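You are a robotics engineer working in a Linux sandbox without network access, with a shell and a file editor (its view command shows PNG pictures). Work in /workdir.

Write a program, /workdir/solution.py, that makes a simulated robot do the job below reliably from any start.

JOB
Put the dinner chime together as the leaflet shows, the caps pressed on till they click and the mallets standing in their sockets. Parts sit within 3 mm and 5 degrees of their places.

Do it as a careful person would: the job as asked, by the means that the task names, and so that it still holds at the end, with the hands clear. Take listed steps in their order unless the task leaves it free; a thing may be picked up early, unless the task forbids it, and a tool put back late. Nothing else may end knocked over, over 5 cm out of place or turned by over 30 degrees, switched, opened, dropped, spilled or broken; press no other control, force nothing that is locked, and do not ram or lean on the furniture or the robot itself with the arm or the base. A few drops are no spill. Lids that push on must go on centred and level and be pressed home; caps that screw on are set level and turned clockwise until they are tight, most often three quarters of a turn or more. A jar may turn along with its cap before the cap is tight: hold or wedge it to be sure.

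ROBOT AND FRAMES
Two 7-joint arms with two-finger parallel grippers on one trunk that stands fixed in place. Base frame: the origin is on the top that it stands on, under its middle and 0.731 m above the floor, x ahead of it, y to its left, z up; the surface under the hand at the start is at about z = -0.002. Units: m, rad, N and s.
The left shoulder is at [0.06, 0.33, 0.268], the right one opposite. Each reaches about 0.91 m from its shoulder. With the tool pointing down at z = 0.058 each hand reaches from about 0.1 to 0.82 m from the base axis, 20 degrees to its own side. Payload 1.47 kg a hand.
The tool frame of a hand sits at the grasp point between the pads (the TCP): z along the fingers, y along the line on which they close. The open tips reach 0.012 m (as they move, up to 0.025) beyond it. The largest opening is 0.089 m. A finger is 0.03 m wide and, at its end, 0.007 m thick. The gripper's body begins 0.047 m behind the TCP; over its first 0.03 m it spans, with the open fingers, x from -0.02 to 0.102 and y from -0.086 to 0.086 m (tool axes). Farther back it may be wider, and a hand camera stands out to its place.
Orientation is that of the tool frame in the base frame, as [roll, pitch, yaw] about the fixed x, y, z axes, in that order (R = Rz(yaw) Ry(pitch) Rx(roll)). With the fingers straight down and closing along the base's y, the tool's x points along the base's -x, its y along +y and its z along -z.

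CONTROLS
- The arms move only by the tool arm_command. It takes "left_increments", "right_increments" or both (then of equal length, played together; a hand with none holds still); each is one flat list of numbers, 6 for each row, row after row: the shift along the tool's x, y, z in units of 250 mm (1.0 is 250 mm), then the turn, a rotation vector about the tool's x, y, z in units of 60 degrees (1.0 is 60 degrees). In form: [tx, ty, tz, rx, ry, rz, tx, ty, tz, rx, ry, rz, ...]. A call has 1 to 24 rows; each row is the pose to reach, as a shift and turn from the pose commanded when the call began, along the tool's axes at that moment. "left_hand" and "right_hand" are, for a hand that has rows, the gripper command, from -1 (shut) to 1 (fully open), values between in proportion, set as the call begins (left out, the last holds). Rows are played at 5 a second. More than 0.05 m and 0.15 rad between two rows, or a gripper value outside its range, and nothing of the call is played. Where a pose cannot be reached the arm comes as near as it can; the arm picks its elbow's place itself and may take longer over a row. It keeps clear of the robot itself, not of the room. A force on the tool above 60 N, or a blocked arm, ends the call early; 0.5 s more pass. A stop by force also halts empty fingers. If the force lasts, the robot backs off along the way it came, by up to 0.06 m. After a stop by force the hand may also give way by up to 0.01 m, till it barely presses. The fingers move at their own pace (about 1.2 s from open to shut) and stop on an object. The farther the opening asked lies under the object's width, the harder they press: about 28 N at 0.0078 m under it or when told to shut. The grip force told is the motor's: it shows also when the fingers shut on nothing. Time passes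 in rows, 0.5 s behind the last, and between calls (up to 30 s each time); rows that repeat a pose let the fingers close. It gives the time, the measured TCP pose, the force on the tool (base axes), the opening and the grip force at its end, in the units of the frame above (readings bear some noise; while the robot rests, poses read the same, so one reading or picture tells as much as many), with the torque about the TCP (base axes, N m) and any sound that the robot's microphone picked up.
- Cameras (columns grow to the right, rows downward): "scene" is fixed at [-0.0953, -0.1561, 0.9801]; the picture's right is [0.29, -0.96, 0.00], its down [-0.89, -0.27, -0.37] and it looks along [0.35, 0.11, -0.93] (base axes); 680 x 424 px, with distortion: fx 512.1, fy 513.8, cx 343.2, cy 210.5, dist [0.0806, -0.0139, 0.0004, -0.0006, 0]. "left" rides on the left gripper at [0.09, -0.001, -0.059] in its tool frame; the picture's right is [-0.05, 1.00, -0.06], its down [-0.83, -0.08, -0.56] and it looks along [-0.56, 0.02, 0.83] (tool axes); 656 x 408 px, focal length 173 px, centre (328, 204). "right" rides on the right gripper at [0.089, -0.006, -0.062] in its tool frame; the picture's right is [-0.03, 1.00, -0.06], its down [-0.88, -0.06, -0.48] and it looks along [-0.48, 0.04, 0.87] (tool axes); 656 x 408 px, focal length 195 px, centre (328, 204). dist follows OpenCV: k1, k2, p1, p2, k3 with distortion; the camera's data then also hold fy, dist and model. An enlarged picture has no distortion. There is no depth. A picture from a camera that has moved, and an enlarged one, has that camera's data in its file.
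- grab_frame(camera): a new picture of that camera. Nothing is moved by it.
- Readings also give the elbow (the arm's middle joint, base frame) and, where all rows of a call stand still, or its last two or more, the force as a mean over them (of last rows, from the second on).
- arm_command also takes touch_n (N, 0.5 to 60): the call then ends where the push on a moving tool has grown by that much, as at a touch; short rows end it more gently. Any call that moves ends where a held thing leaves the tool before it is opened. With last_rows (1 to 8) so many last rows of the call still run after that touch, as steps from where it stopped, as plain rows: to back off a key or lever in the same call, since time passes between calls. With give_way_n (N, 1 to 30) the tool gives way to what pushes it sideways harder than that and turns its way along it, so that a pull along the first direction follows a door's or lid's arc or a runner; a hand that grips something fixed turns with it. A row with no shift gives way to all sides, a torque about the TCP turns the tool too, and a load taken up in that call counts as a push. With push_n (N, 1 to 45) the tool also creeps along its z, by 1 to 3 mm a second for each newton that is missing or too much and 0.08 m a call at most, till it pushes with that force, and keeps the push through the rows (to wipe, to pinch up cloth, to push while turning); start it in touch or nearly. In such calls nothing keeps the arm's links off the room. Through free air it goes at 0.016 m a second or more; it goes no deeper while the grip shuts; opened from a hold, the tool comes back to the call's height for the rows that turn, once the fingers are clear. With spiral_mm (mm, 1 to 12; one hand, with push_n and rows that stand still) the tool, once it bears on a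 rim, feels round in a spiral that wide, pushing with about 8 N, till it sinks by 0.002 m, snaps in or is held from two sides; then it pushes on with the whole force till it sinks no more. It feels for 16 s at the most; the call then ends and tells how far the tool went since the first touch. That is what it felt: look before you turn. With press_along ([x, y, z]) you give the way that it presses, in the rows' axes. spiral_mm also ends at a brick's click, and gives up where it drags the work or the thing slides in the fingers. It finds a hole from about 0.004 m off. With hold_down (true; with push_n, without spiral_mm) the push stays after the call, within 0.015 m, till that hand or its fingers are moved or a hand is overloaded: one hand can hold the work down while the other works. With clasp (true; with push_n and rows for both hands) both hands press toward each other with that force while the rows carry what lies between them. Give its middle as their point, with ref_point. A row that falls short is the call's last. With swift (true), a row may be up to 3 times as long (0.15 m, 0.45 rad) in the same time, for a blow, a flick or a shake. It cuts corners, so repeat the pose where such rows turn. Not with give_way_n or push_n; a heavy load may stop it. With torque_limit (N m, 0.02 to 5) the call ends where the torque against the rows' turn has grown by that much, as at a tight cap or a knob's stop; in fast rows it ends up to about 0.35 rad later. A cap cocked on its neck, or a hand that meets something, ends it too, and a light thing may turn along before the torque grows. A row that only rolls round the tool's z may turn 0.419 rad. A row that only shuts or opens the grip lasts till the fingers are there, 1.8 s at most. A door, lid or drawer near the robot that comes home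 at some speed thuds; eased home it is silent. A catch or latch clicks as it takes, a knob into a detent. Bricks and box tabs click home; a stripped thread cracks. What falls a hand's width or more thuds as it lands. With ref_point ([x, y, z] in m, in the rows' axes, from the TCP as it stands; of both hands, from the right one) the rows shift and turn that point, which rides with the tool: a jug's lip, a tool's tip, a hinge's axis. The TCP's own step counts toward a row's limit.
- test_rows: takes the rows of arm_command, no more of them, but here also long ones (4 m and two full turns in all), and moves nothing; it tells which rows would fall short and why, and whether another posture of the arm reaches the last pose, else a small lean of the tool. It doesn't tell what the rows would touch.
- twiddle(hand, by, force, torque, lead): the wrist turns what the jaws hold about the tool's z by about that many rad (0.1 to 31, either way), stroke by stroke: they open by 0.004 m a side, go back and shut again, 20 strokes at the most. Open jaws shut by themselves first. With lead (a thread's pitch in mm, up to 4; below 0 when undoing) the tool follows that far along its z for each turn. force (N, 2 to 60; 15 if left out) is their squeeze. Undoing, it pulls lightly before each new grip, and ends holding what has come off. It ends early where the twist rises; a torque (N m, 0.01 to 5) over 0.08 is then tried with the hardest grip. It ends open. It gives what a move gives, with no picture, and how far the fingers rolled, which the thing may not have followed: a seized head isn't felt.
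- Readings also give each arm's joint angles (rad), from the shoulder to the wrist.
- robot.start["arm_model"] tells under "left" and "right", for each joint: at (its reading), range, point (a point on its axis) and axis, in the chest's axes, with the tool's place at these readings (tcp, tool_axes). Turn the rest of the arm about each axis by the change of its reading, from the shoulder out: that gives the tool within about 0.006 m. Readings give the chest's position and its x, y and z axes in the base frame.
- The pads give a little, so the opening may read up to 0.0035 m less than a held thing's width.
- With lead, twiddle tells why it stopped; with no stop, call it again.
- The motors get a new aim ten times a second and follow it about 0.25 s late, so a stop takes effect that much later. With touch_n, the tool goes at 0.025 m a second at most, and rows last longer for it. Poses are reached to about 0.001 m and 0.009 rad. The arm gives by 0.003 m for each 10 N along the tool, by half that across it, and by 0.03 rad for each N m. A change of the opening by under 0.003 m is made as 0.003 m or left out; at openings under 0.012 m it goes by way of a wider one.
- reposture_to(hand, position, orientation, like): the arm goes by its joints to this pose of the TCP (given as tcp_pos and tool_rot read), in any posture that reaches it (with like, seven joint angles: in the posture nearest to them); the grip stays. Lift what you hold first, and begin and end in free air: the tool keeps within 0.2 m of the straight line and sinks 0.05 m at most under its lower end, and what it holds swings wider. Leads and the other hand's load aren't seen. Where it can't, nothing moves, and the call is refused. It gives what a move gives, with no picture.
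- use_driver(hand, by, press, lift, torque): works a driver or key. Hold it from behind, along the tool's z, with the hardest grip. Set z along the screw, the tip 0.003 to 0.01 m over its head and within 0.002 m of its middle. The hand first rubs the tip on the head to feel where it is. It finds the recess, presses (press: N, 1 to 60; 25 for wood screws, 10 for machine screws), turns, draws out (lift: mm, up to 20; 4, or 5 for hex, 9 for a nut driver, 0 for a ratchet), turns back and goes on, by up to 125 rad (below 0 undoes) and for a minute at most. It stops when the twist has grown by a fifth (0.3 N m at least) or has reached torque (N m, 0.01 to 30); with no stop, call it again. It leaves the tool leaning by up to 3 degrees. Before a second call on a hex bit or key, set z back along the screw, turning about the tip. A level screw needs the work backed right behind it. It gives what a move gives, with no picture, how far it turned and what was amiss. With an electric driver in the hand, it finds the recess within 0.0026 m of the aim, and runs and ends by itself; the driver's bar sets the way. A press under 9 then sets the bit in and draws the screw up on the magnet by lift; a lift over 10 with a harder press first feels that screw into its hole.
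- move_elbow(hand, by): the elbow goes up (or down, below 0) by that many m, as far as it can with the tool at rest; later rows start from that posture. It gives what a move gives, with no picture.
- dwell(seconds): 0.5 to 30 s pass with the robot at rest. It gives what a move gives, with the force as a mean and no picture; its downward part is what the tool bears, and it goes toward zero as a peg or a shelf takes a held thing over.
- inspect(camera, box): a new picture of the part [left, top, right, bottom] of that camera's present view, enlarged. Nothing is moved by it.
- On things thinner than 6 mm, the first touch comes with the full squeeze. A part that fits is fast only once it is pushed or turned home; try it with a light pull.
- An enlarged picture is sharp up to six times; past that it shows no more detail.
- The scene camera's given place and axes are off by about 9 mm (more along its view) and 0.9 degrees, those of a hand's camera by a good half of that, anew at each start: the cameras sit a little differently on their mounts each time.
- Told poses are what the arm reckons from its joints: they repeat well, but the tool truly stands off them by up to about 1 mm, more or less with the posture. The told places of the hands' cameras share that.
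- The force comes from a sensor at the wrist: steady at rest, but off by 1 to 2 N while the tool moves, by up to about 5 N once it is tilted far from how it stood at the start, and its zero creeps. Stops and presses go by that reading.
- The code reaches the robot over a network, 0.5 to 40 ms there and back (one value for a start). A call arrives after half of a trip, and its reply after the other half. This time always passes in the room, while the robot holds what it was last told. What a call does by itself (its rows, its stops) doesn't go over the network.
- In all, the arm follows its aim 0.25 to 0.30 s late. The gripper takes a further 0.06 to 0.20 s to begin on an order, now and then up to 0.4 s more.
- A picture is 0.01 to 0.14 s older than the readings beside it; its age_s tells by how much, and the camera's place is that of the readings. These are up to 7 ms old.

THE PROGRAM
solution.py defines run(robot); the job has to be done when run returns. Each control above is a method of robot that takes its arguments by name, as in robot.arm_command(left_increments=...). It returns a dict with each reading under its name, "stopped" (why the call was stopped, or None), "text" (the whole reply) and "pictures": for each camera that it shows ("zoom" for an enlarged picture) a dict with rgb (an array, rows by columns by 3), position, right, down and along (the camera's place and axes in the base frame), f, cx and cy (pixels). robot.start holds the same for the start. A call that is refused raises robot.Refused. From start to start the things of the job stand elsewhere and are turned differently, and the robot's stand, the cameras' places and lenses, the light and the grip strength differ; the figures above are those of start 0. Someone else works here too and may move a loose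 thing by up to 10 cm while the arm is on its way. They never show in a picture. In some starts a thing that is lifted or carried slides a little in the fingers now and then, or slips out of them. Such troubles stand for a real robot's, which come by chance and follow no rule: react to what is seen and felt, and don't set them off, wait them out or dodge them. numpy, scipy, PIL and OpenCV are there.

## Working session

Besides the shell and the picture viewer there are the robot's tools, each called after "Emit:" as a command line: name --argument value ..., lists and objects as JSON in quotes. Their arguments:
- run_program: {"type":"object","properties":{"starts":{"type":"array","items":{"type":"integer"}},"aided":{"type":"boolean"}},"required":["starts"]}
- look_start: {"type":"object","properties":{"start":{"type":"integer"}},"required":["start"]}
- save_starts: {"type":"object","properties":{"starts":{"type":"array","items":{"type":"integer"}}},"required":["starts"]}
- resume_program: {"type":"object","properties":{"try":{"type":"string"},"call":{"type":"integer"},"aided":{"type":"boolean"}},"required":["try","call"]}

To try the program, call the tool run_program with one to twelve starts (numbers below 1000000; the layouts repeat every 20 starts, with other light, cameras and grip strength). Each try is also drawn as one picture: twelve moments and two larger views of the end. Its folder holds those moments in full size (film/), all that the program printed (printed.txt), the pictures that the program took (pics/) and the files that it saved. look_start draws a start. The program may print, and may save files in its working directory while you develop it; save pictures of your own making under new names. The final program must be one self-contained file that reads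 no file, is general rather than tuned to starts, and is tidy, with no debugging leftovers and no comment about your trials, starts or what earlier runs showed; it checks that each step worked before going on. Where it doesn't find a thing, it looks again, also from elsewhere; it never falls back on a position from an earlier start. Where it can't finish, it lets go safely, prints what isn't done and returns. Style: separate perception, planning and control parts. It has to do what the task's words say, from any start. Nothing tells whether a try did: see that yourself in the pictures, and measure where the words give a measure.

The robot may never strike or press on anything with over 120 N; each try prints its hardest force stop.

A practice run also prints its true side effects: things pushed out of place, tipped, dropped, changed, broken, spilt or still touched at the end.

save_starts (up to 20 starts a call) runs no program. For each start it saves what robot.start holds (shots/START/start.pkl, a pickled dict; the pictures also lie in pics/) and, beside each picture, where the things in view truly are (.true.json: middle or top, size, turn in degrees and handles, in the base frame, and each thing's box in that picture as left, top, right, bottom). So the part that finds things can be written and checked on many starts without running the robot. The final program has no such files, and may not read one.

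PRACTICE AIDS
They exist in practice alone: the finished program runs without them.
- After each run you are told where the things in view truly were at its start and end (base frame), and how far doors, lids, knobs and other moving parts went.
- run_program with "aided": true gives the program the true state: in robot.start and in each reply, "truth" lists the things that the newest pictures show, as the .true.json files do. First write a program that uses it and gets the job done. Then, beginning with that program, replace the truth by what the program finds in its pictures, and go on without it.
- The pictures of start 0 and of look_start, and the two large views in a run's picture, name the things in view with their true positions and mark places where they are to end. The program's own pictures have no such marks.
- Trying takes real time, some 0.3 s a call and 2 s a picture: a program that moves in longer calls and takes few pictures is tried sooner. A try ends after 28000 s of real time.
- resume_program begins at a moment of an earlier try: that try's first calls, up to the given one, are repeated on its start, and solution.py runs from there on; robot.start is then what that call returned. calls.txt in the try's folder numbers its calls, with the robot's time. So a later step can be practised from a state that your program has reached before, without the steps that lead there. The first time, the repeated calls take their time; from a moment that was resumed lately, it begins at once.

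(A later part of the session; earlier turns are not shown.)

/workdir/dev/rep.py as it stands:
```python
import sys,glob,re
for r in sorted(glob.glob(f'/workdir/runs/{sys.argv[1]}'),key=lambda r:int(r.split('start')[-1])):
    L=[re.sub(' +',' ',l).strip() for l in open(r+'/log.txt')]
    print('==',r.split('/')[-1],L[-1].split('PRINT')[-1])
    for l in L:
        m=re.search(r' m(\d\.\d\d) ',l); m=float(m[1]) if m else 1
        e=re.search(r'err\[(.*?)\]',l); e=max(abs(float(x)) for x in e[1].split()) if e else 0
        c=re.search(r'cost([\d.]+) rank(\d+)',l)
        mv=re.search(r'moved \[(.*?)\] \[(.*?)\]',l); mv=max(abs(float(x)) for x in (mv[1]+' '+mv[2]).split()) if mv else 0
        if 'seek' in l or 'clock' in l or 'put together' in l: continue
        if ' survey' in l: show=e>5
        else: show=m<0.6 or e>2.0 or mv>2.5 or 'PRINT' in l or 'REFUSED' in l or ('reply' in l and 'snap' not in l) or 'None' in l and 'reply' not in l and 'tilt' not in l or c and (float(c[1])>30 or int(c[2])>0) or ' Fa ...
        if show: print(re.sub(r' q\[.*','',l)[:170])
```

Emit:
run_program --starts '[1,2,3,4,5,6]' --aided true

```text
start 1: the program ran to its end; ended at 406 s after 273 calls; force stops 0; side effects: none; picture: runs/010_start1/film.png
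truly, at the start (base frame, m): chime box middle [0.258, 0.034, 0.036], turned -173.0 degrees; red spot tone bar middle [0.367, 0.414, 0.016], turned -92.0 degrees; yellow spot tone bar middle [0.384, 0.304, 0.016], turned -87.0 degrees; green spot tone bar middle [0.373, 0.348, 0.016], turned -88.0 degrees; blue spot tone bar middle [0.391, 0.238, 0.016], turned -102.0 degrees; chime mallet middle [0.388, -0.276, 0.018], turned -90.0 degrees; chime mallet middle [0.388, -0.33, 0.018], turned -90.0 degrees; bar cap middle [0.204, -0.286, 0.006], turned -104.0 degrees; bar cap middle [0.278, -0.142, 0.006], turned -109.0 degrees; bar cap middle [0.341, -0.162, 0.006], turned 74.0 degrees; bar cap middle [0.454, -0.237, 0.012], turned 97.0 degrees; mallet tray middle [0.396, -0.277, 0.008], turned -91.0 degrees; leaflet middle [0.65, 0.017, 0.149], turned -91.0 degrees; bar tray middle [0.382, 0.33, 0.005], turned -87.0 degrees; yellow t-shirt middle [0.516, -0.538, 0.036], its own corners (two of the hem, then the upper outer ends) [[0.515, -0.454, 0.004], [0.521, -0.531, 0.004], [0.41, -0.586, 0.003], [0.601, -0.483, 0.003]], the middle of its top edge [0.488, -0.626, 0.007], 21% lying open; clothes basket middle [0.507, -0.534, 0.039], turned 178.0 degrees
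truly, at the end (base frame, m): chime box middle [0.258, 0.034, 0.036], turned -173.0 degrees; red spot tone bar middle [0.346, 0.046, 0.056], turned -173.0 degrees; yellow spot tone bar middle [0.295, 0.039, 0.056], turned -173.0 degrees; green spot tone bar middle [0.245, 0.032, 0.056], turned -173.0 degrees; blue spot tone bar middle [0.378, 0.196, 0.002], turned -88.0 degrees; chime mallet middle [0.388, -0.276, 0.018], turned -90.0 degrees; chime mallet middle [0.388, -0.33, 0.018], turned -90.0 degrees; bar cap middle [0.204, -0.286, 0.006], turned -104.0 degrees; bar cap middle [0.341, -0.162, 0.006], turned 74.0 degrees; bar cap middle [0.454, -0.237, 0.012], turned 97.0 degrees; bar tray middle [0.383, 0.329, 0.005], turned -87.0 degrees; mallet tray middle [0.396, -0.277, 0.008], turned -91.0 degrees; yellow t-shirt middle [0.516, -0.538, 0.036], its own corners (two of the hem, then the upper outer ends) [[0.515, -0.454, 0.004], [0.521, -0.531, 0.004], [0.41, -0.586, 0.003], [0.601, -0.483, 0.003]], the middle of its top edge [0.488, -0.626, 0.007], 21% lying open; clothes basket middle [0.507, -0.534, 0.039], turned 178.0 degrees
While fitting the blue bar: the fingers do not hold the blue part.
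While fitting the blue bar: the hand met something on its way down.
While fitting the blue bar: the hand met something on its way down.
While fitting the blue bar: the hand met something on its way down.
While fitting the blue bar: the hand met something on its way down.
While fitting the blue bar: the hand met something on its way down.
Stopping: fitting the blue bar has failed 6 times.
Not done: the blue bar is not in its place; the cap of the red bar is not in its place; the cap of the yellow bar is not in its place; the cap of the green bar is not in its place; the cap of the blue bar is not in its place; the first mallet is not in its place; the second mallet is not in its place.
clock 406 calls 273 views 76 cpu 25

start 2: the program ran to its end; ended at 1584 s after 743 calls; force stops 0; side effects: none; picture: runs/010_start2/film.png
truly, at the start (base frame, m): chime box middle [0.338, 0.044, 0.026], turned -84.0 degrees; red spot tone bar middle [0.304, 0.413, 0.009], turned -80.0 degrees; yellow spot tone bar middle [0.338, 0.351, 0.009], turned 90.0 degrees; green spot tone bar middle [0.322, 0.304, 0.009], turned -88.0 degrees; blue spot tone bar middle [0.324, 0.256, 0.009], turned 99.0 degrees; chime mallet middle [0.352, -0.219, 0.011], turned -81.0 degrees; chime mallet middle [0.359, -0.27, 0.011], turned -81.0 degrees; bar cap middle [0.198, -0.088, 0.0], turned -15.0 degrees; bar cap middle [0.314, -0.169, 0.006], turned 74.0 degrees; bar cap middle [0.329, -0.106, 0.0], turned 61.0 degrees; bar cap middle [0.429, -0.166, 0.006], turned 14.0 degrees; leaflet middle [0.557, 0.107, 0.117], turned -88.0 degrees; mallet tray middle [0.358, -0.219, 0.002], turned -81.0 degrees; bar tray middle [0.321, 0.329, -0.001], turned -88.0 degrees
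truly, at the end (base frame, m): chime box middle [0.339, 0.044, 0.026], turned -84.0 degrees; red spot tone bar middle [0.329, 0.127, 0.045], turned -84.0 degrees; yellow spot tone bar middle [0.335, 0.079, 0.045], turned -84.0 degrees; green spot tone bar middle [0.34, 0.031, 0.045], turned -84.0 degrees; blue spot tone bar middle [0.324, 0.256, 0.009], turned 99.0 degrees; chime mallet middle [0.352, -0.219, 0.011], turned -81.0 degrees; chime mallet middle [0.359, -0.27, 0.011], turned -81.0 degrees; bar cap middle [0.198, -0.088, 0.0], turned -15.0 degrees; bar cap middle [0.314, -0.169, 0.006], turned 74.0 degrees; bar cap middle [0.329, -0.106, 0.0], turned 61.0 degrees; bar cap middle [0.429, -0.166, 0.006], turned 14.0 degrees; bar tray middle [0.321, 0.329, -0.001], turned -88.0 degrees; yellow t-shirt middle [0.486, -0.445, 0.026], its own corners (two of the hem, then the upper outer ends) [[0.479, -0.37, -0.003], [0.489, -0.438, -0.003], [0.395, -0.495, -0.003], [0.557, -0.39, -0.003]], the middle of its top edge [0.468, -0.525, 0.001], 20% lying open; clothes basket middle [0.477, -0.443, 0.029], turned -178.0 degrees; mallet tray middle [0.358, -0.219, 0.002], turned -81.0 degrees; leaflet middle [0.557, 0.107, 0.117], turned -88.0 degrees
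While fitting the yellow bar: it is no longer where it was seen.
While fitting the blue bar: it is not to be found.
While fitting the blue bar: it is not to be found.
While fitting the blue bar: it is not to be found.
While fitting the blue bar: it is not to be found.
While fitting the blue bar: it is not to be found.
While fitting the blue bar: it is not to be found.
Stopping: fitting the blue bar has failed 6 times.
Not done: the blue bar is not in its place; the cap of the red bar is not in its place; the cap of the yellow bar is not in its place; the cap of the green bar is not in its place; the cap of the blue bar is not in its place; the first mallet is not in its place; the second mallet is not in its place.
clock 1584 calls 743 views 230 cpu 543

start 3: the program ran to its end; ended at 1433 s after 762 calls; force stops 0; side effects: none; picture: runs/010_start3/film.png
truly, at the start (base frame, m): chime box middle [0.255, 0.074, 0.031], turned -85.0 degrees; red spot tone bar middle [0.355, 0.43, 0.014], turned -83.0 degrees; yellow spot tone bar middle [0.328, 0.319, 0.014], turned 77.0 degrees; green spot tone bar middle [0.364, 0.25, 0.014], turned 90.0 degrees; blue spot tone bar middle [0.369, 0.375, 0.014], turned -96.0 degrees; chime mallet middle [0.347, -0.205, 0.014], turned -92.0 degrees; chime mallet middle [0.346, -0.239, 0.014], turned -93.0 degrees; bar cap middle [0.385, -0.139, 0.008], turned 97.0 degrees; bar cap middle [0.271, -0.153, 0.008], turned 58.0 degrees; bar cap middle [0.209, -0.136, 0.002], turned -77.0 degrees; bar cap middle [0.44, -0.168, 0.008], turned 103.0 degrees; leaflet middle [0.602, 0.081, 0.134], turned -91.0 degrees; bar tray middle [0.357, 0.348, 0.002], turned -98.0 degrees; mallet tray middle [0.354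, -0.205, 0.005], turned -92.0 degrees
truly, at the end (base frame, m): chime box middle [0.256, 0.074, 0.031], turned -85.0 degrees; red spot tone bar middle [0.248, 0.162, 0.051], turned -85.0 degrees; yellow spot tone bar middle [0.252, 0.111, 0.051], turned 94.0 degrees; green spot tone bar middle [0.257, 0.06, 0.051], turned -85.0 degrees; blue spot tone bar middle [0.26, 0.009, 0.051], turned -85.0 degrees; chime mallet middle [0.244, -0.025, 0.094], turned -158.0 degrees; chime mallet middle [0.323, -0.021, 0.094], turned -160.0 degrees; bar cap middle [0.297, 0.012, 0.066], turned 121.0 degrees; bar cap middle [0.297, 0.063, 0.066], turned 63.0 degrees; bar cap middle [0.3, 0.166, 0.066], turned -72.0 degrees; bar cap middle [0.298, 0.115, 0.066], turned -172.0 degrees; bar tray middle [0.357, 0.348, 0.002], turned -98.0 degrees; yellow t-shirt middle [0.487, -0.472, 0.032], its own corners (two of the hem, then the upper outer ends) [[0.483, -0.389, 0.0], [0.491, -0.465, 0.0], [0.384, -0.522, 0.0], [0.568, -0.415, 0.0]], the middle of its top edge [0.463, -0.559, 0.004], 21% lying open; clothes basket middle [0.477, -0.468, 0.036], turned 180.0 degrees; mallet tray middle [0.354, -0.205, 0.005], turned -92.0 degrees
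While fitting the cap of the blue bar: it is no longer where it was seen.
While fitting the first mallet: it is no longer where it was seen.
While fitting the second mallet: the right arm did not get to its pose.
While fitting the second mallet: it is not to be found.
While fitting the second mallet: it is not to be found.
While fitting the second mallet: it is not to be found.
While fitting the second mallet: it is not to be found.
While fitting the second mallet: it is not to be found.
Stopping: fitting the second mallet has failed 6 times.
The chime is put together.
clock 1433 calls 762 views 199 cpu 368

start 4: the program ran to its end; ended at 1367 s after 918 calls; force stops 1, the hardest at 87 N; side effects: chime box is still touched; chime cap2 is still touched; picture: runs/010_start4/film.png
truly, at the start (base frame, m): chime box middle [0.275, 0.001, 0.03], turned 9.0 degrees; red spot tone bar middle [0.32, 0.243, 0.017], turned 95.0 degrees; yellow spot tone bar middle [0.316, 0.291, 0.017], turned 93.0 degrees; green spot tone bar middle [0.313, 0.343, 0.017], turned 92.0 degrees; blue spot tone bar middle [0.326, 0.197, 0.017], turned -81.0 degrees; chime mallet middle [0.318, -0.256, 0.018], turned -91.0 degrees; chime mallet middle [0.317, -0.307, 0.018], turned -91.0 degrees; bar cap middle [0.203, -0.184, 0.007], turned 39.0 degrees; bar cap middle [0.205, -0.137, 0.007], turned -143.0 degrees; bar cap middle [0.245, -0.227, 0.012], turned -99.0 degrees; bar cap middle [0.405, -0.207, 0.012], turned -10.0 degrees; mallet tray middle [0.324, -0.257, 0.01], turned -91.0 degrees; yellow t-shirt middle [0.464, -0.457, 0.032], its own corners (two of the hem, then the upper outer ends) [[0.457, -0.384, 0.005], [0.466, -0.451, 0.005], [0.374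, -0.506, 0.004], [0.533, -0.404, 0.004]], the middle of its top edge [0.445, -0.535, 0.008], 20% lying open; clothes basket middle [0.455, -0.455, 0.034], turned -178.0 degrees; leaflet middle [0.552, 0.008, 0.114], turned -88.0 degrees; bar tray middle [0.318, 0.267, 0.007], turned -85.0 degrees
truly, at the end (base frame, m): chime box middle [0.275, 0.001, 0.03], turned 9.0 degrees; red spot tone bar middle [0.194, -0.012, 0.046], turned 9.0 degrees; yellow spot tone bar middle [0.241, -0.003, 0.046], turned 9.0 degrees; green spot tone bar middle [0.288, 0.004, 0.046], turned 10.0 degrees; blue spot tone bar middle [0.335, 0.012, 0.046], turned 10.0 degrees; chime mallet middle [0.318, -0.256, 0.018], turned -91.0 degrees; chime mallet middle [0.358, 0.071, 0.082], turned -121.0 degrees; bar cap middle [0.329, 0.045, 0.058], turned -102.0 degrees; bar cap middle [0.281, 0.041, 0.058], turned -15.0 degrees; bar tray middle [0.318, 0.267, 0.007], turned -85.0 degrees; leaflet middle [0.552, 0.008, 0.114], turned -88.0 degrees; mallet tray middle [0.324, -0.257, 0.01], turned -91.0 degrees
While fitting the green bar: it is not to be found.
While fitting the green bar: it is not to be found.
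While fitting the green bar: it is not to be found.
While fitting the green bar: it is not to be found.
While fitting the second mallet: the right arm finds no pose in reach.
While fitting the second mallet: the right arm finds no pose in reach.
While fitting the second mallet: the right arm finds no pose in reach.
While fitting the second mallet: the right arm finds no pose in reach.
While fitting the second mallet: the right arm finds no pose in reach.
While fitting the second mallet: the right arm finds no pose in reach.
Stopping: fitting the second mallet has failed 6 times.
While clearing the hands away: the right arm was stopped on its way.
Not done: the second mallet is not in its place.
clock 1367 calls 918 views 202 cpu 373

start 5: the program ran to its end; ended at 364 s after 256 calls; force stops 0; side effects: none; picture: runs/010_start5/film.png
truly, at the start (base frame, m): chime box middle [0.263, -0.069, 0.021], turned -88.0 degrees; red spot tone bar middle [0.285, 0.221, 0.006], turned 103.0 degrees; yellow spot tone bar middle [0.313, 0.169, 0.006], turned 103.0 degrees; green spot tone bar middle [0.295, 0.311, 0.006], turned 102.0 degrees; blue spot tone bar middle [0.276, 0.263, 0.006], turned 104.0 degrees; chime mallet middle [0.316, -0.285, 0.008], turned -86.0 degrees; chime mallet middle [0.319, -0.335, 0.008], turned -86.0 degrees; bar cap middle [0.243, -0.259, 0.003], turned -179.0 degrees; bar cap middle [0.185, -0.248, -0.003], turned 123.0 degrees; bar cap middle [0.335, -0.246, 0.003], turned -122.0 degrees; bar cap middle [0.373, -0.245, 0.003], turned -107.0 degrees; yellow t-shirt middle [0.464, -0.491, 0.023], its own corners (two of the hem, then the upper outer ends) [[0.454, -0.418, -0.005], [0.466, -0.485, -0.005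], [0.375, -0.543, -0.005], [0.531, -0.436, -0.005]], the middle of its top edge [0.447, -0.571, -0.001], 20% lying open; clothes basket middle [0.455, -0.489, 0.028], turned -176.0 degrees; leaflet middle [0.54, -0.002, 0.107], turned -86.0 degrees; mallet tray middle [0.322, -0.285, 0.0], turned -86.0 degrees; bar tray middle [0.297, 0.24, -0.004], turned -77.0 degrees
truly, at the end (base frame, m): chime box middle [0.263, -0.069, 0.021], turned -88.0 degrees; red spot tone bar middle [0.26, 0.014, 0.038], turned 92.0 degrees; yellow spot tone bar middle [0.275, -0.013, 0.035], turned 92.0 degrees; green spot tone bar middle [0.295, 0.311, 0.006], turned 102.0 degrees; blue spot tone bar middle [0.276, 0.263, 0.006], turned 104.0 degrees; chime mallet middle [0.316, -0.285, 0.008], turned -86.0 degrees; chime mallet middle [0.319, -0.335, 0.008], turned -86.0 degrees; bar cap middle [0.243, -0.259, 0.003], turned -179.0 degrees; bar cap middle [0.185, -0.248, -0.003], turned 123.0 degrees; bar cap middle [0.335, -0.246, 0.003], turned -122.0 degrees; bar cap middle [0.373, -0.245, 0.003], turned -107.0 degrees; yellow t-shirt middle [0.464, -0.491, 0.023], its own corners (two of the hem, then the upper outer ends) [[0.454, -0.418, -0.005], [0.466, -0.485, -0.005], [0.375, -0.543, -0.005], [0.531, -0.436, -0.005]], the middle of its top edge [0.447, -0.571, -0.001], 20% lying open; mallet tray middle [0.322, -0.285, 0.0], turned -86.0 degrees; clothes basket middle [0.455, -0.489, 0.028], turned -176.0 degrees; bar tray middle [0.297, 0.24, -0.004], turned -77.0 degrees; leaflet middle [0.466, 0.822, 0.071], turned -86.0 degrees
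While fitting the red bar: the fingers do not hold the red part.
While fitting the yellow bar: the fingers do not hold the yellow part.
While fitting the yellow bar: the left arm was stopped on its way.
While fitting the yellow bar: the left arm was stopped on its way.
While fitting the yellow bar: the left arm was stopped on its way.
While fitting the yellow bar: the left arm was stopped on its way.
While fitting the yellow bar: the left arm was stopped on its way.
Stopping: fitting the yellow bar has failed 6 times.
While clearing the hands away: the left arm was stopped on its way.
Not done: the yellow bar is not in its place; the green bar is not in its place; the blue bar is not in its place; the cap of the red bar is not in its place; the cap of the yellow bar is not in its place; the cap of the green bar is not in its place; the cap of the blue bar is not in its place; the first mallet is not in its place; the second mallet is not in its place.
clock 364 calls 256 views 79 cpu 33

start 6: the program ran to its end; ended at 289 s after 188 calls; force stops 0; side effects: none; picture: runs/010_start6/film.png
truly, at the start (base frame, m): chime box middle [0.274, -0.091, 0.029], turned -95.0 degrees; red spot tone bar middle [0.304, 0.176, 0.01], turned 78.0 degrees; yellow spot tone bar middle [0.317, 0.282, 0.01], turned 80.0 degrees; green spot tone bar middle [0.315, 0.227, 0.01], turned 78.0 degrees; blue spot tone bar middle [0.291, 0.109, 0.01], turned 67.0 degrees; chime mallet middle [0.244, -0.393, 0.011], turned -94.0 degrees; chime mallet middle [0.24, -0.448, 0.011], turned -94.0 degrees; bar cap middle [0.171, -0.329, 0.006], turned -27.0 degrees; bar cap middle [0.216, -0.327, 0.006], turned -79.0 degrees; bar cap middle [0.264, -0.268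, 0.0], turned 144.0 degrees; bar cap middle [0.347, -0.352, 0.006], turned -47.0 degrees; leaflet middle [0.541, -0.16, 0.126], turned -93.0 degrees; yellow t-shirt middle [0.381, -0.645, 0.03], its own corners (two of the hem, then the upper outer ends) [[0.382, -0.562, -0.003], [0.385, -0.639, -0.003], [0.273, -0.69, -0.003], [0.466, -0.594, -0.003]], the middle of its top edge [0.351, -0.732, 0.001], 20% lying open; clothes basket middle [0.371, -0.642, 0.034], turned 176.0 degrees; mallet tray middle [0.251, -0.394, 0.002], turned -94.0 degrees; bar tray middle [0.309, 0.202, -0.001], turned -102.0 degrees
truly, at the end (base frame, m): chime box middle [0.275, -0.093, 0.029], turned -95.0 degrees; red spot tone bar middle [0.283, 0.059, -0.004], turned 79.0 degrees; yellow spot tone bar middle [0.317, 0.282, 0.01], turned 80.0 degrees; green spot tone bar middle [0.315, 0.227, 0.01], turned 78.0 degrees; blue spot tone bar middle [0.291, 0.109, 0.01], turned 67.0 degrees; chime mallet middle [0.244, -0.393, 0.011], turned -94.0 degrees; chime mallet middle [0.24, -0.448, 0.011], turned -94.0 degrees; bar cap middle [0.171, -0.329, 0.006], turned -27.0 degrees; bar cap middle [0.216, -0.327, 0.006], turned -79.0 degrees; bar cap middle [0.264, -0.268, 0.0], turned 144.0 degrees; bar cap middle [0.347, -0.352, 0.006], turned -47.0 degrees; mallet tray middle [0.251, -0.394, 0.002], turned -94.0 degrees; bar tray middle [0.31, 0.202, -0.001], turned -102.0 degrees; yellow t-shirt middle [0.381, -0.645, 0.03], its own corners (two of the hem, then the upper outer ends) [[0.382, -0.562, -0.003], [0.385, -0.639, -0.003], [0.273, -0.69, -0.003], [0.466, -0.594, -0.003]], the middle of its top edge [0.351, -0.732, 0.001], 20% lying open; clothes basket middle [0.371, -0.642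, 0.034], turned 176.0 degrees; leaflet middle [0.541, -0.16, 0.126], turned -93.0 degrees
While fitting the red bar: the fingers do not hold the red part.
While fitting the red bar: the hand met something on its way down.
While fitting the red bar: the hand met something on its way down.
While fitting the red bar: the hand met something on its way down.
While fitting the red bar: the hand met something on its way down.
While fitting the red bar: the hand met something on its way down.
Stopping: fitting the red bar has failed 6 times.
Not done: the red bar is not in its place; the yellow bar is not in its place; the green bar is not in its place; the blue bar is not in its place; the cap of the red bar is not in its place; the cap of the yellow bar is not in its place; the cap of the green bar is not in its place; the cap of the blue bar is not in its place; the first mallet is not in its place; the second mallet is not in its place.
clock 289 calls 188 views 56 cpu 24
```

```bash
cd /workdir/dev; for s in 1 5 6; do python rep.py 010_start$s | head -22; done; grep -h " cal " ../runs/010*/log.txt | cut -c1-130
```

```text
== 010_start1  clock 406 calls 273 views 76 cpu 25
202.5 c144 v46 examine None
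273.3 c192 v57 reply stopped in row 8 (left hand): the held thing left the tool; the commanded pose is now the measured one {}
273.3 c192 v57 PRINT While fitting the blue bar: the fingers do not hold the blue part.
294.5 c208 v62 choose left cost122.9 rank0 [377.6 196.6 24.4] h-178 tilt-0 roll1 top121
307.6 c214 v63 PRINT While fitting the blue bar: the hand met something on its way down.
313.9 c221 v65 choose left cost126.9 rank0 [377.6 196.4 24.5] h2 tilt0 roll1 top120
330.6 c228 v66 PRINT While fitting the blue bar: the hand met something on its way down.
339.3 c236 v68 choose left cost128.8 rank0 [391.3 196.6 24.3] h-178 tilt0 roll-0 top120
353.6 c243 v69 PRINT While fitting the blue bar: the hand met something on its way down.
359.8 c250 v71 choose left cost134.7 rank0 [391.6 196.9 24.5] h2 tilt0 roll1 top120
376.8 c257 v72 PRINT While fitting the blue bar: the hand met something on its way down.
384.2 c264 v74 choose left cost137.4 rank0 [377.3 196.3 20.1] h-178 tilt0 roll-0 top120
399.1 c271 v75 PRINT While fitting the blue bar: the hand met something on its way down.
399.1 c271 v75 PRINT Stopping: fitting the blue bar has failed 6 times.
406.3 c273 v75 PRINT Not done: the blue bar is not in its place; the cap of the red bar is not in its place; the cap of the yellow bar is not in its place; the cap of the
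== 010_start5  clock 364 calls 256 views 79 cpu 33
150.1 c106 v37 reply stopped in row 4 (left hand): the held thing left the tool; the commanded pose is now the measured one {}
150.1 c106 v37 PRINT While fitting the red bar: the fingers do not hold the red part.
222.9 c154 v48 reply stopped in row 11 (left hand): the held thing left the tool; the commanded pose is now the measured one {}
222.9 c154 v48 PRINT While fitting the yellow bar: the fingers do not hold the yellow part.
252.9 c175 v54 reply stopped in row 7 (left hand): the arm was blocked; the commanded pose is now the measured one {}
252.9 c175 v54 PRINT While fitting the yellow bar: the left arm was stopped on its way.
279.6 c195 v60 reply stopped in row 8 (left hand): the arm was blocked; the commanded pose is now the measured one {}
279.6 c195 v60 PRINT While fitting the yellow bar: the left arm was stopped on its way.
306.6 c215 v66 reply stopped in row 10 (left hand): the arm was blocked (hand on something outside); the commanded pose is now the measured one {}
306.6 c215 v66 PRINT While fitting the yellow bar: the left arm was stopped on its way.
318.6 c224 v69 survey left cap m0.71 at[112.2 287.1 3.9] err[-72.8 535.1 6.9] tilt90.2/0
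334.4 c235 v72 reply stopped in row 10 (left hand): the arm was blocked (hand on something outside); the commanded pose is now the measured one {}
334.4 c235 v72 PRINT While fitting the yellow bar: the left arm was stopped on its way.
362.4 c255 v78 reply stopped in row 10 (left hand): the arm was blocked (hand on something outside); the commanded pose is now the measured one {}
362.4 c255 v78 PRINT While fitting the yellow bar: the left arm was stopped on its way.
362.4 c255 v78 PRINT Stopping: fitting the yellow bar has failed 6 times.
363.5 c256 v78 reply stopped in row 3 (left hand): the arm was blocked; the commanded pose is now the measured one {}
363.5 c256 v78 PRINT While clearing the hands away: the left arm was stopped on its way.
363.5 c256 v78 PRINT Not done: the yellow bar is not in its place; the green bar is not in its place; the blue bar is not in its place; the cap of the red bar is not in i
== 010_start6  clock 289 calls 188 views 56 cpu 24
160.6 c108 v37 reply stopped in row 13 (left hand): the held thing left the tool; the commanded pose is now the measured one {}
160.6 c108 v37 PRINT While fitting the red bar: the fingers do not hold the red part.
183.8 c124 v42 choose left cost227.2 rank0 [282.3 59.7 14.5] h169 tilt0 roll0 top128
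197.1 c131 v43 PRINT While fitting the red bar: the hand met something on its way down.
204.0 c138 v45 choose left cost228.6 rank0 [282. 59.6 14.6] h-11 tilt0 roll-0 top128
219.2 c145 v46 PRINT While fitting the red bar: the hand met something on its way down.
227.1 c152 v48 choose left cost234.9 rank0 [296.1 56.9 14.4] h169 tilt-0 roll0 top128
241.0 c159 v49 PRINT While fitting the red bar: the hand met something on its way down.
247.9 c166 v51 choose left cost235.1 rank0 [268.5 62.4 14.5] h169 tilt-0 roll0 top128
259.0 c172 v52 PRINT While fitting the red bar: the hand met something on its way down.
265.5 c179 v54 choose left cost236.6 rank0 [268.4 62.3 14.8] h-11 tilt0 roll-0 top128
282.3 c186 v55 PRINT While fitting the red bar: the hand met something on its way down.
282.3 c186 v55 PRINT Stopping: fitting the red bar has failed 6 times.
288.7 c188 v55 PRINT Not done: the red bar is not in its place; the yellow bar is not in its place; the green bar is not in its place; the blue bar is not in its place; t
  83.3 c64 v22 cal box m0.92 at[258.2  34.   45.6] err[0.2 0.  0.1] tilt0.0/0 dyaw0.4 wide0.9877 [array([ -1.6,  -0.4,  -6.1, -13.
  85.4 c64 v22 cal box m0.90 at[338.6  43.7  35.4] err[ 0.6 -0.3 -0.1] tilt0.0/0 dyaw0.2 wide0.9402 [array([  3. ,   1. , -10.8,  
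  83.8 c65 v22 cal box m0.92 at[255.5  73.6  40.9] err[ 0.5 -0.4  0.4] tilt0.0/0 dyaw-0.4 wide0.9811 [array([-0.2, -5.1, -6.8,  2.
  82.7 c64 v22 cal box m0.93 at[275.2   1.9  38.2] err[ 0.2  0.9 -1.3] tilt0.0/0 dyaw0.2 wide0.9140 [array([-5.5,  3.5, -5. , -2.9
  87.4 c64 v22 cal box m0.94 at[262.5 -68.5  28.8] err[-0.5  0.5 -1.7] tilt0.0/0 dyaw0.2 wide0.9113 [array([ 1.7, -1.7,  3. ,  5.5
  90.8 c65 v22 cal box m0.91 at[273.8 -90.3  38.9] err[-0.2  0.7  0.4] tilt0.0/0 dyaw0.0 wide0.9940 [array([ 1.3,  1.8,  9.7,  3.2
```

View /workdir/runs/010_start5/film.png

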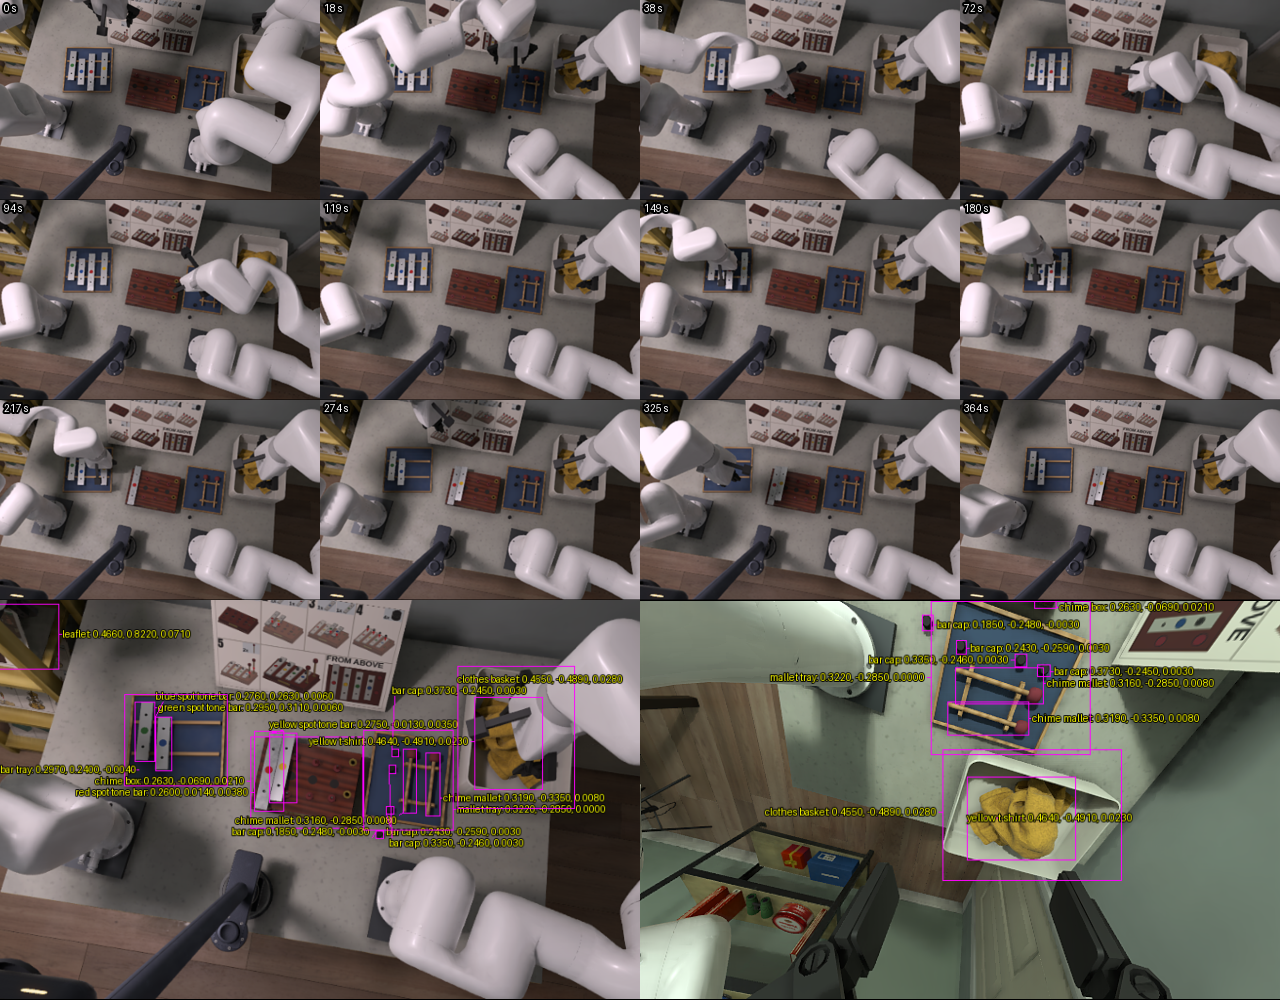

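```bash
cd /workdir/dev && wc -l src/*.py && cat src/00_head.py
```

```text
  218 src/00_head.py
  488 src/10_perception.py
   92 src/20_obstacles.py
  344 src/30_planning.py
  558 src/40_control.py
   76 src/90_debug.py
 1776 total
"""Puts the dinner chime together: four tone bars, four caps and two mallets.

The file has four parts: the shapes of the kit and the hand, perception (pictures
to poses), planning (poses to tool paths) and control (moves, checks, retries).
Units are m, rad and N; places are in the base frame unless said otherwise.
"""
from copy import copy
from dataclasses import dataclass, replace
from functools import cache
from itertools import combinations, permutations, product

import cv2
import numpy as np
from scipy.ndimage import gaussian_filter1d
from scipy.sparse.csgraph import connected_components
from scipy.spatial import cKDTree
from scipy.spatial.transform import Rotation

MM = 0.001
DEG = np.pi / 180
EX, EY, UP = np.eye(3)


# =============================================================================
# Shapes
# =============================================================================

def unit(v):
    return v / np.maximum(np.linalg.norm(v, axis=-1, keepdims=True), 1e-12)


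def turn(vector):
    """The rotation matrix of a rotation vector."""
    return Rotation.from_rotvec(vector).as_matrix()


def turn_of(matrix):
    """The rotation vector of a rotation matrix."""
    return Rotation.from_matrix(matrix).as_rotvec()


def swing(a, b):
    """The least rotation that takes the unit vector a to b."""
    axis = np.cross(a, b)
    if np.linalg.norm(axis) < 1e-9:
        axis = np.cross(a, EX if abs(a[0]) < 0.9 else EY)
    return turn(unit(axis) * np.arccos(np.clip(a @ b, -1, 1)))


def bearing(v):
    """The angle of a vector about the vertical."""
    return np.arctan2(v[..., 1], v[..., 0])


def wrapped(angle):
    return (angle + np.pi) % (2 * np.pi) - np.pi


def distance(a, b):
    return np.linalg.norm(a - b, axis=-1)


def lattice(low, high, step):
    """Points all over the faces of a block."""
    lines = [np.linspace(a, b, int(np.ceil((b - a) / step)) + 1) for a, b in zip(low, high)]
    points = np.stack(np.meshgrid(*lines), axis=-1).reshape(-1, 3)
    return points[((points == low) | (points == high)).any(1)]


def compass(n):
    """n level unit vectors, evenly spread."""
    angles = np.arange(n) * 2 * np.pi / n
    return np.column_stack([np.cos(angles), np.sin(angles), np.zeros(n)])


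@dataclass(frozen=True, eq=False)
class Pose:
    p: np.ndarray
    R: np.ndarray

    def outer(self, points):
        """Points of this frame, told in the frame that it stands in."""
        return self.p + np.asarray(points) @ self.R.T

    def inner(self, points):
        return (np.asarray(points) - self.p) @ self.R

    def carrying(self, other):
        """A pose or part of this frame, told in the frame that it stands in."""
        return replace(other, p=self.outer(other.p), R=self.R @ other.R)

    def seeing(self, other):
        return replace(other, p=self.inner(other.p), R=self.R.T @ other.R)

    def shifted(self, by):
        return replace(self, p=self.p + by)


@dataclass(frozen=True, eq=False)
class Part(Pose):
    """A part of the kit. Its drawing is stretched by `wide` in x and y, by `tall` in z."""
    kind: str = ''
    wide: float = 1.0
    tall: float = 1.0
    match: float = 0.0

    @property
    def stretch(self):
        return np.array([self.wide, self.wide, self.tall]) * MM

    def at(self, drawing_points):
        """Where points of the part's drawing are."""
        return self.outer(np.asarray(drawing_points) * self.stretch)

    @property
    def mark(self):
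        """The point by which the part is spotted: a bar's spot, a cap's middle, a mallet's head."""
        return self.at((0, 0, HEAD_Z if self.kind == 'mallet' else 0))

    @property
    def girth(self):
        """Its width where the fingers take it."""
        return {'cap': 2 * CAP[0][1], 'mallet': 2 * SHAFT[-1][1]}.get(self.kind, BAR_WIDTH) * self.wide * MM

    @property
    def skin(self):
        return self.at(drawing_skin(self.kind))


# The drawings are in mm. Box: origin in the middle of its top, y toward the tall pins.
BOX_HALF = (118, 85)
BOX_HEIGHT = 44
FELT_TOP, SHORT_PIN_TOP, TALL_PIN_TOP = 6, 15, 25
SOCKETS = ((100, 60, 2), (100, -20, 2))
# Bars, in the leaflet's order: origin in the middle of the spotted face, x along them.
# Their holes fit only the pair of pins that stands at their slot's x.
BAR_LENGTH = {'red': 190, 'yellow': 168, 'green': 150, 'blue': 134}
SLOT_X = {'red': -90, 'yellow': -38, 'green': 14, 'blue': 66}
HOLE_X = {colour: 0.276 * length for colour, length in BAR_LENGTH.items()}
BAR_WIDTH, BAR_THICK = 30, 8
# Turned parts, as (z, radius). Cap: origin in its middle, open toward -z.
# Mallet: origin at the end of its shaft.
CAP = ((-7.5, 8), (5, 8), (7.5, 6))
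SHAFT = ((0, 2.8), (1.5, 4), (136, 4))
HEAD = ((136, 7), (139, 10.7), (148, 12), (157, 10.7), (160, 6))
HEAD_Z = 148


@dataclass(frozen=True)
class Seat:
    """Where a part's origin ends in the box's drawing, and how far above that it first meets the box."""
    name: str
    kind: str
    place: tuple
    entry: float

    def part(self, box, spin=0.0):
        return Part(box.at(self.place), box.R @ turn(UP * (np.pi / 2 + spin)), self.kind, box.wide, box.tall)


BAR_SEATS = [Seat(f'the {colour} bar', colour, (x, 0, FELT_TOP + BAR_THICK), TALL_PIN_TOP - FELT_TOP)
             for colour, x in SLOT_X.items()]
CAP_SEATS = [Seat(f'the cap of the {colour} bar', 'cap', (x, HOLE_X[colour], 23.6), 9)
             for colour, x in SLOT_X.items()]
MALLET_SEATS = [Seat(f'the {which} mallet', 'mallet', (x, y, z - 32), 32)
                for which, (x, y, z) in zip(('first', 'second'), SOCKETS)]


@cache
def drawing_skin(kind):
    """Points close together all over a part's drawing; of the box, over what faces up."""
    def block(low, high):
        return lattice(low, high, 1.2)

    def turned(profile):
        z, radius = np.transpose([(profile[0][0], 0), *profile, (profile[-1][0], 0)])
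        way = np.append(0, np.cumsum(np.hypot(np.diff(z), np.diff(radius))))
        return np.concatenate([compass(48) * np.interp(s, way, radius) + UP * np.interp(s, way, z)
                               for s in np.arange(0, way[-1], 1.2)])

    if kind == 'box':
        x, y = np.add(BOX_HALF, 4)
        pins = [turned(((FELT_TOP, 10), (FELT_TOP, 2.5), (top, 2.5))) + (SLOT_X[colour], sign * HOLE_X[colour], 0)
                for colour, (sign, top) in product(SLOT_X, ((-1, SHORT_PIN_TOP), (1, TALL_PIN_TOP)))]
        return np.concatenate([block((-x, -y, 0), (x, y, 0))] + pins)
    if kind in BAR_LENGTH:
        x, y = BAR_LENGTH[kind] / 2, BAR_WIDTH / 2
        return block((-x, -y, -BAR_THICK), (x, y, 0))
    return turned(CAP if kind == 'cap' else SHAFT + HEAD)


MAX_OPENING = 0.089
PAD_HALF = 0.015
# Behind the fingers, in the tool frame: the camera, its stalk, the motor and the wrist.
WRIST_BLOCKS = np.array([((0.075, -0.026, -0.095), (0.120, 0.022, -0.050)),
                         ((0.020, -0.015, -0.150), (0.115, 0.015, -0.090)),
                         ((-0.038, -0.053, -0.150), (0.038, 0.053, -0.080)),
                         ((-0.050, -0.050, -0.290), (0.050, 0.050, -0.150))])


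def finger_reach(width):
    """How far the finger tips stand beyond the TCP at this opening."""
    return np.sqrt(0.055 ** 2 - (width / 2 - 0.009) ** 2) - 0.030


def hand_blocks(width):
    """The hand as blocks (low corner, high corner) in the tool frame, finger ends first."""
    tip, gap = finger_reach(width), width / 2
    finger = [((-0.015, gap, tip - 0.038), (0.015, gap + 0.007, tip)),
              ((-0.007, gap + 0.005, tip - 0.052), (0.007, gap + 0.014, tip - 0.007)),
              ((-0.015, gap, -0.047), (0.015, gap + 0.018, tip - 0.038)),
              ((-0.015, gap, -0.062), (0.015, gap + 0.046, tip - 0.056))]
    blocks = []
    for low, high in finger:
        blocks += [(low, high), ((low[0], -high[1], low[2]), (high[0], -low[1], high[2]))]
    return np.array(blocks + [((-0.021, -0.053, -0.080), (0.021, 0.053, -0.047))])
```

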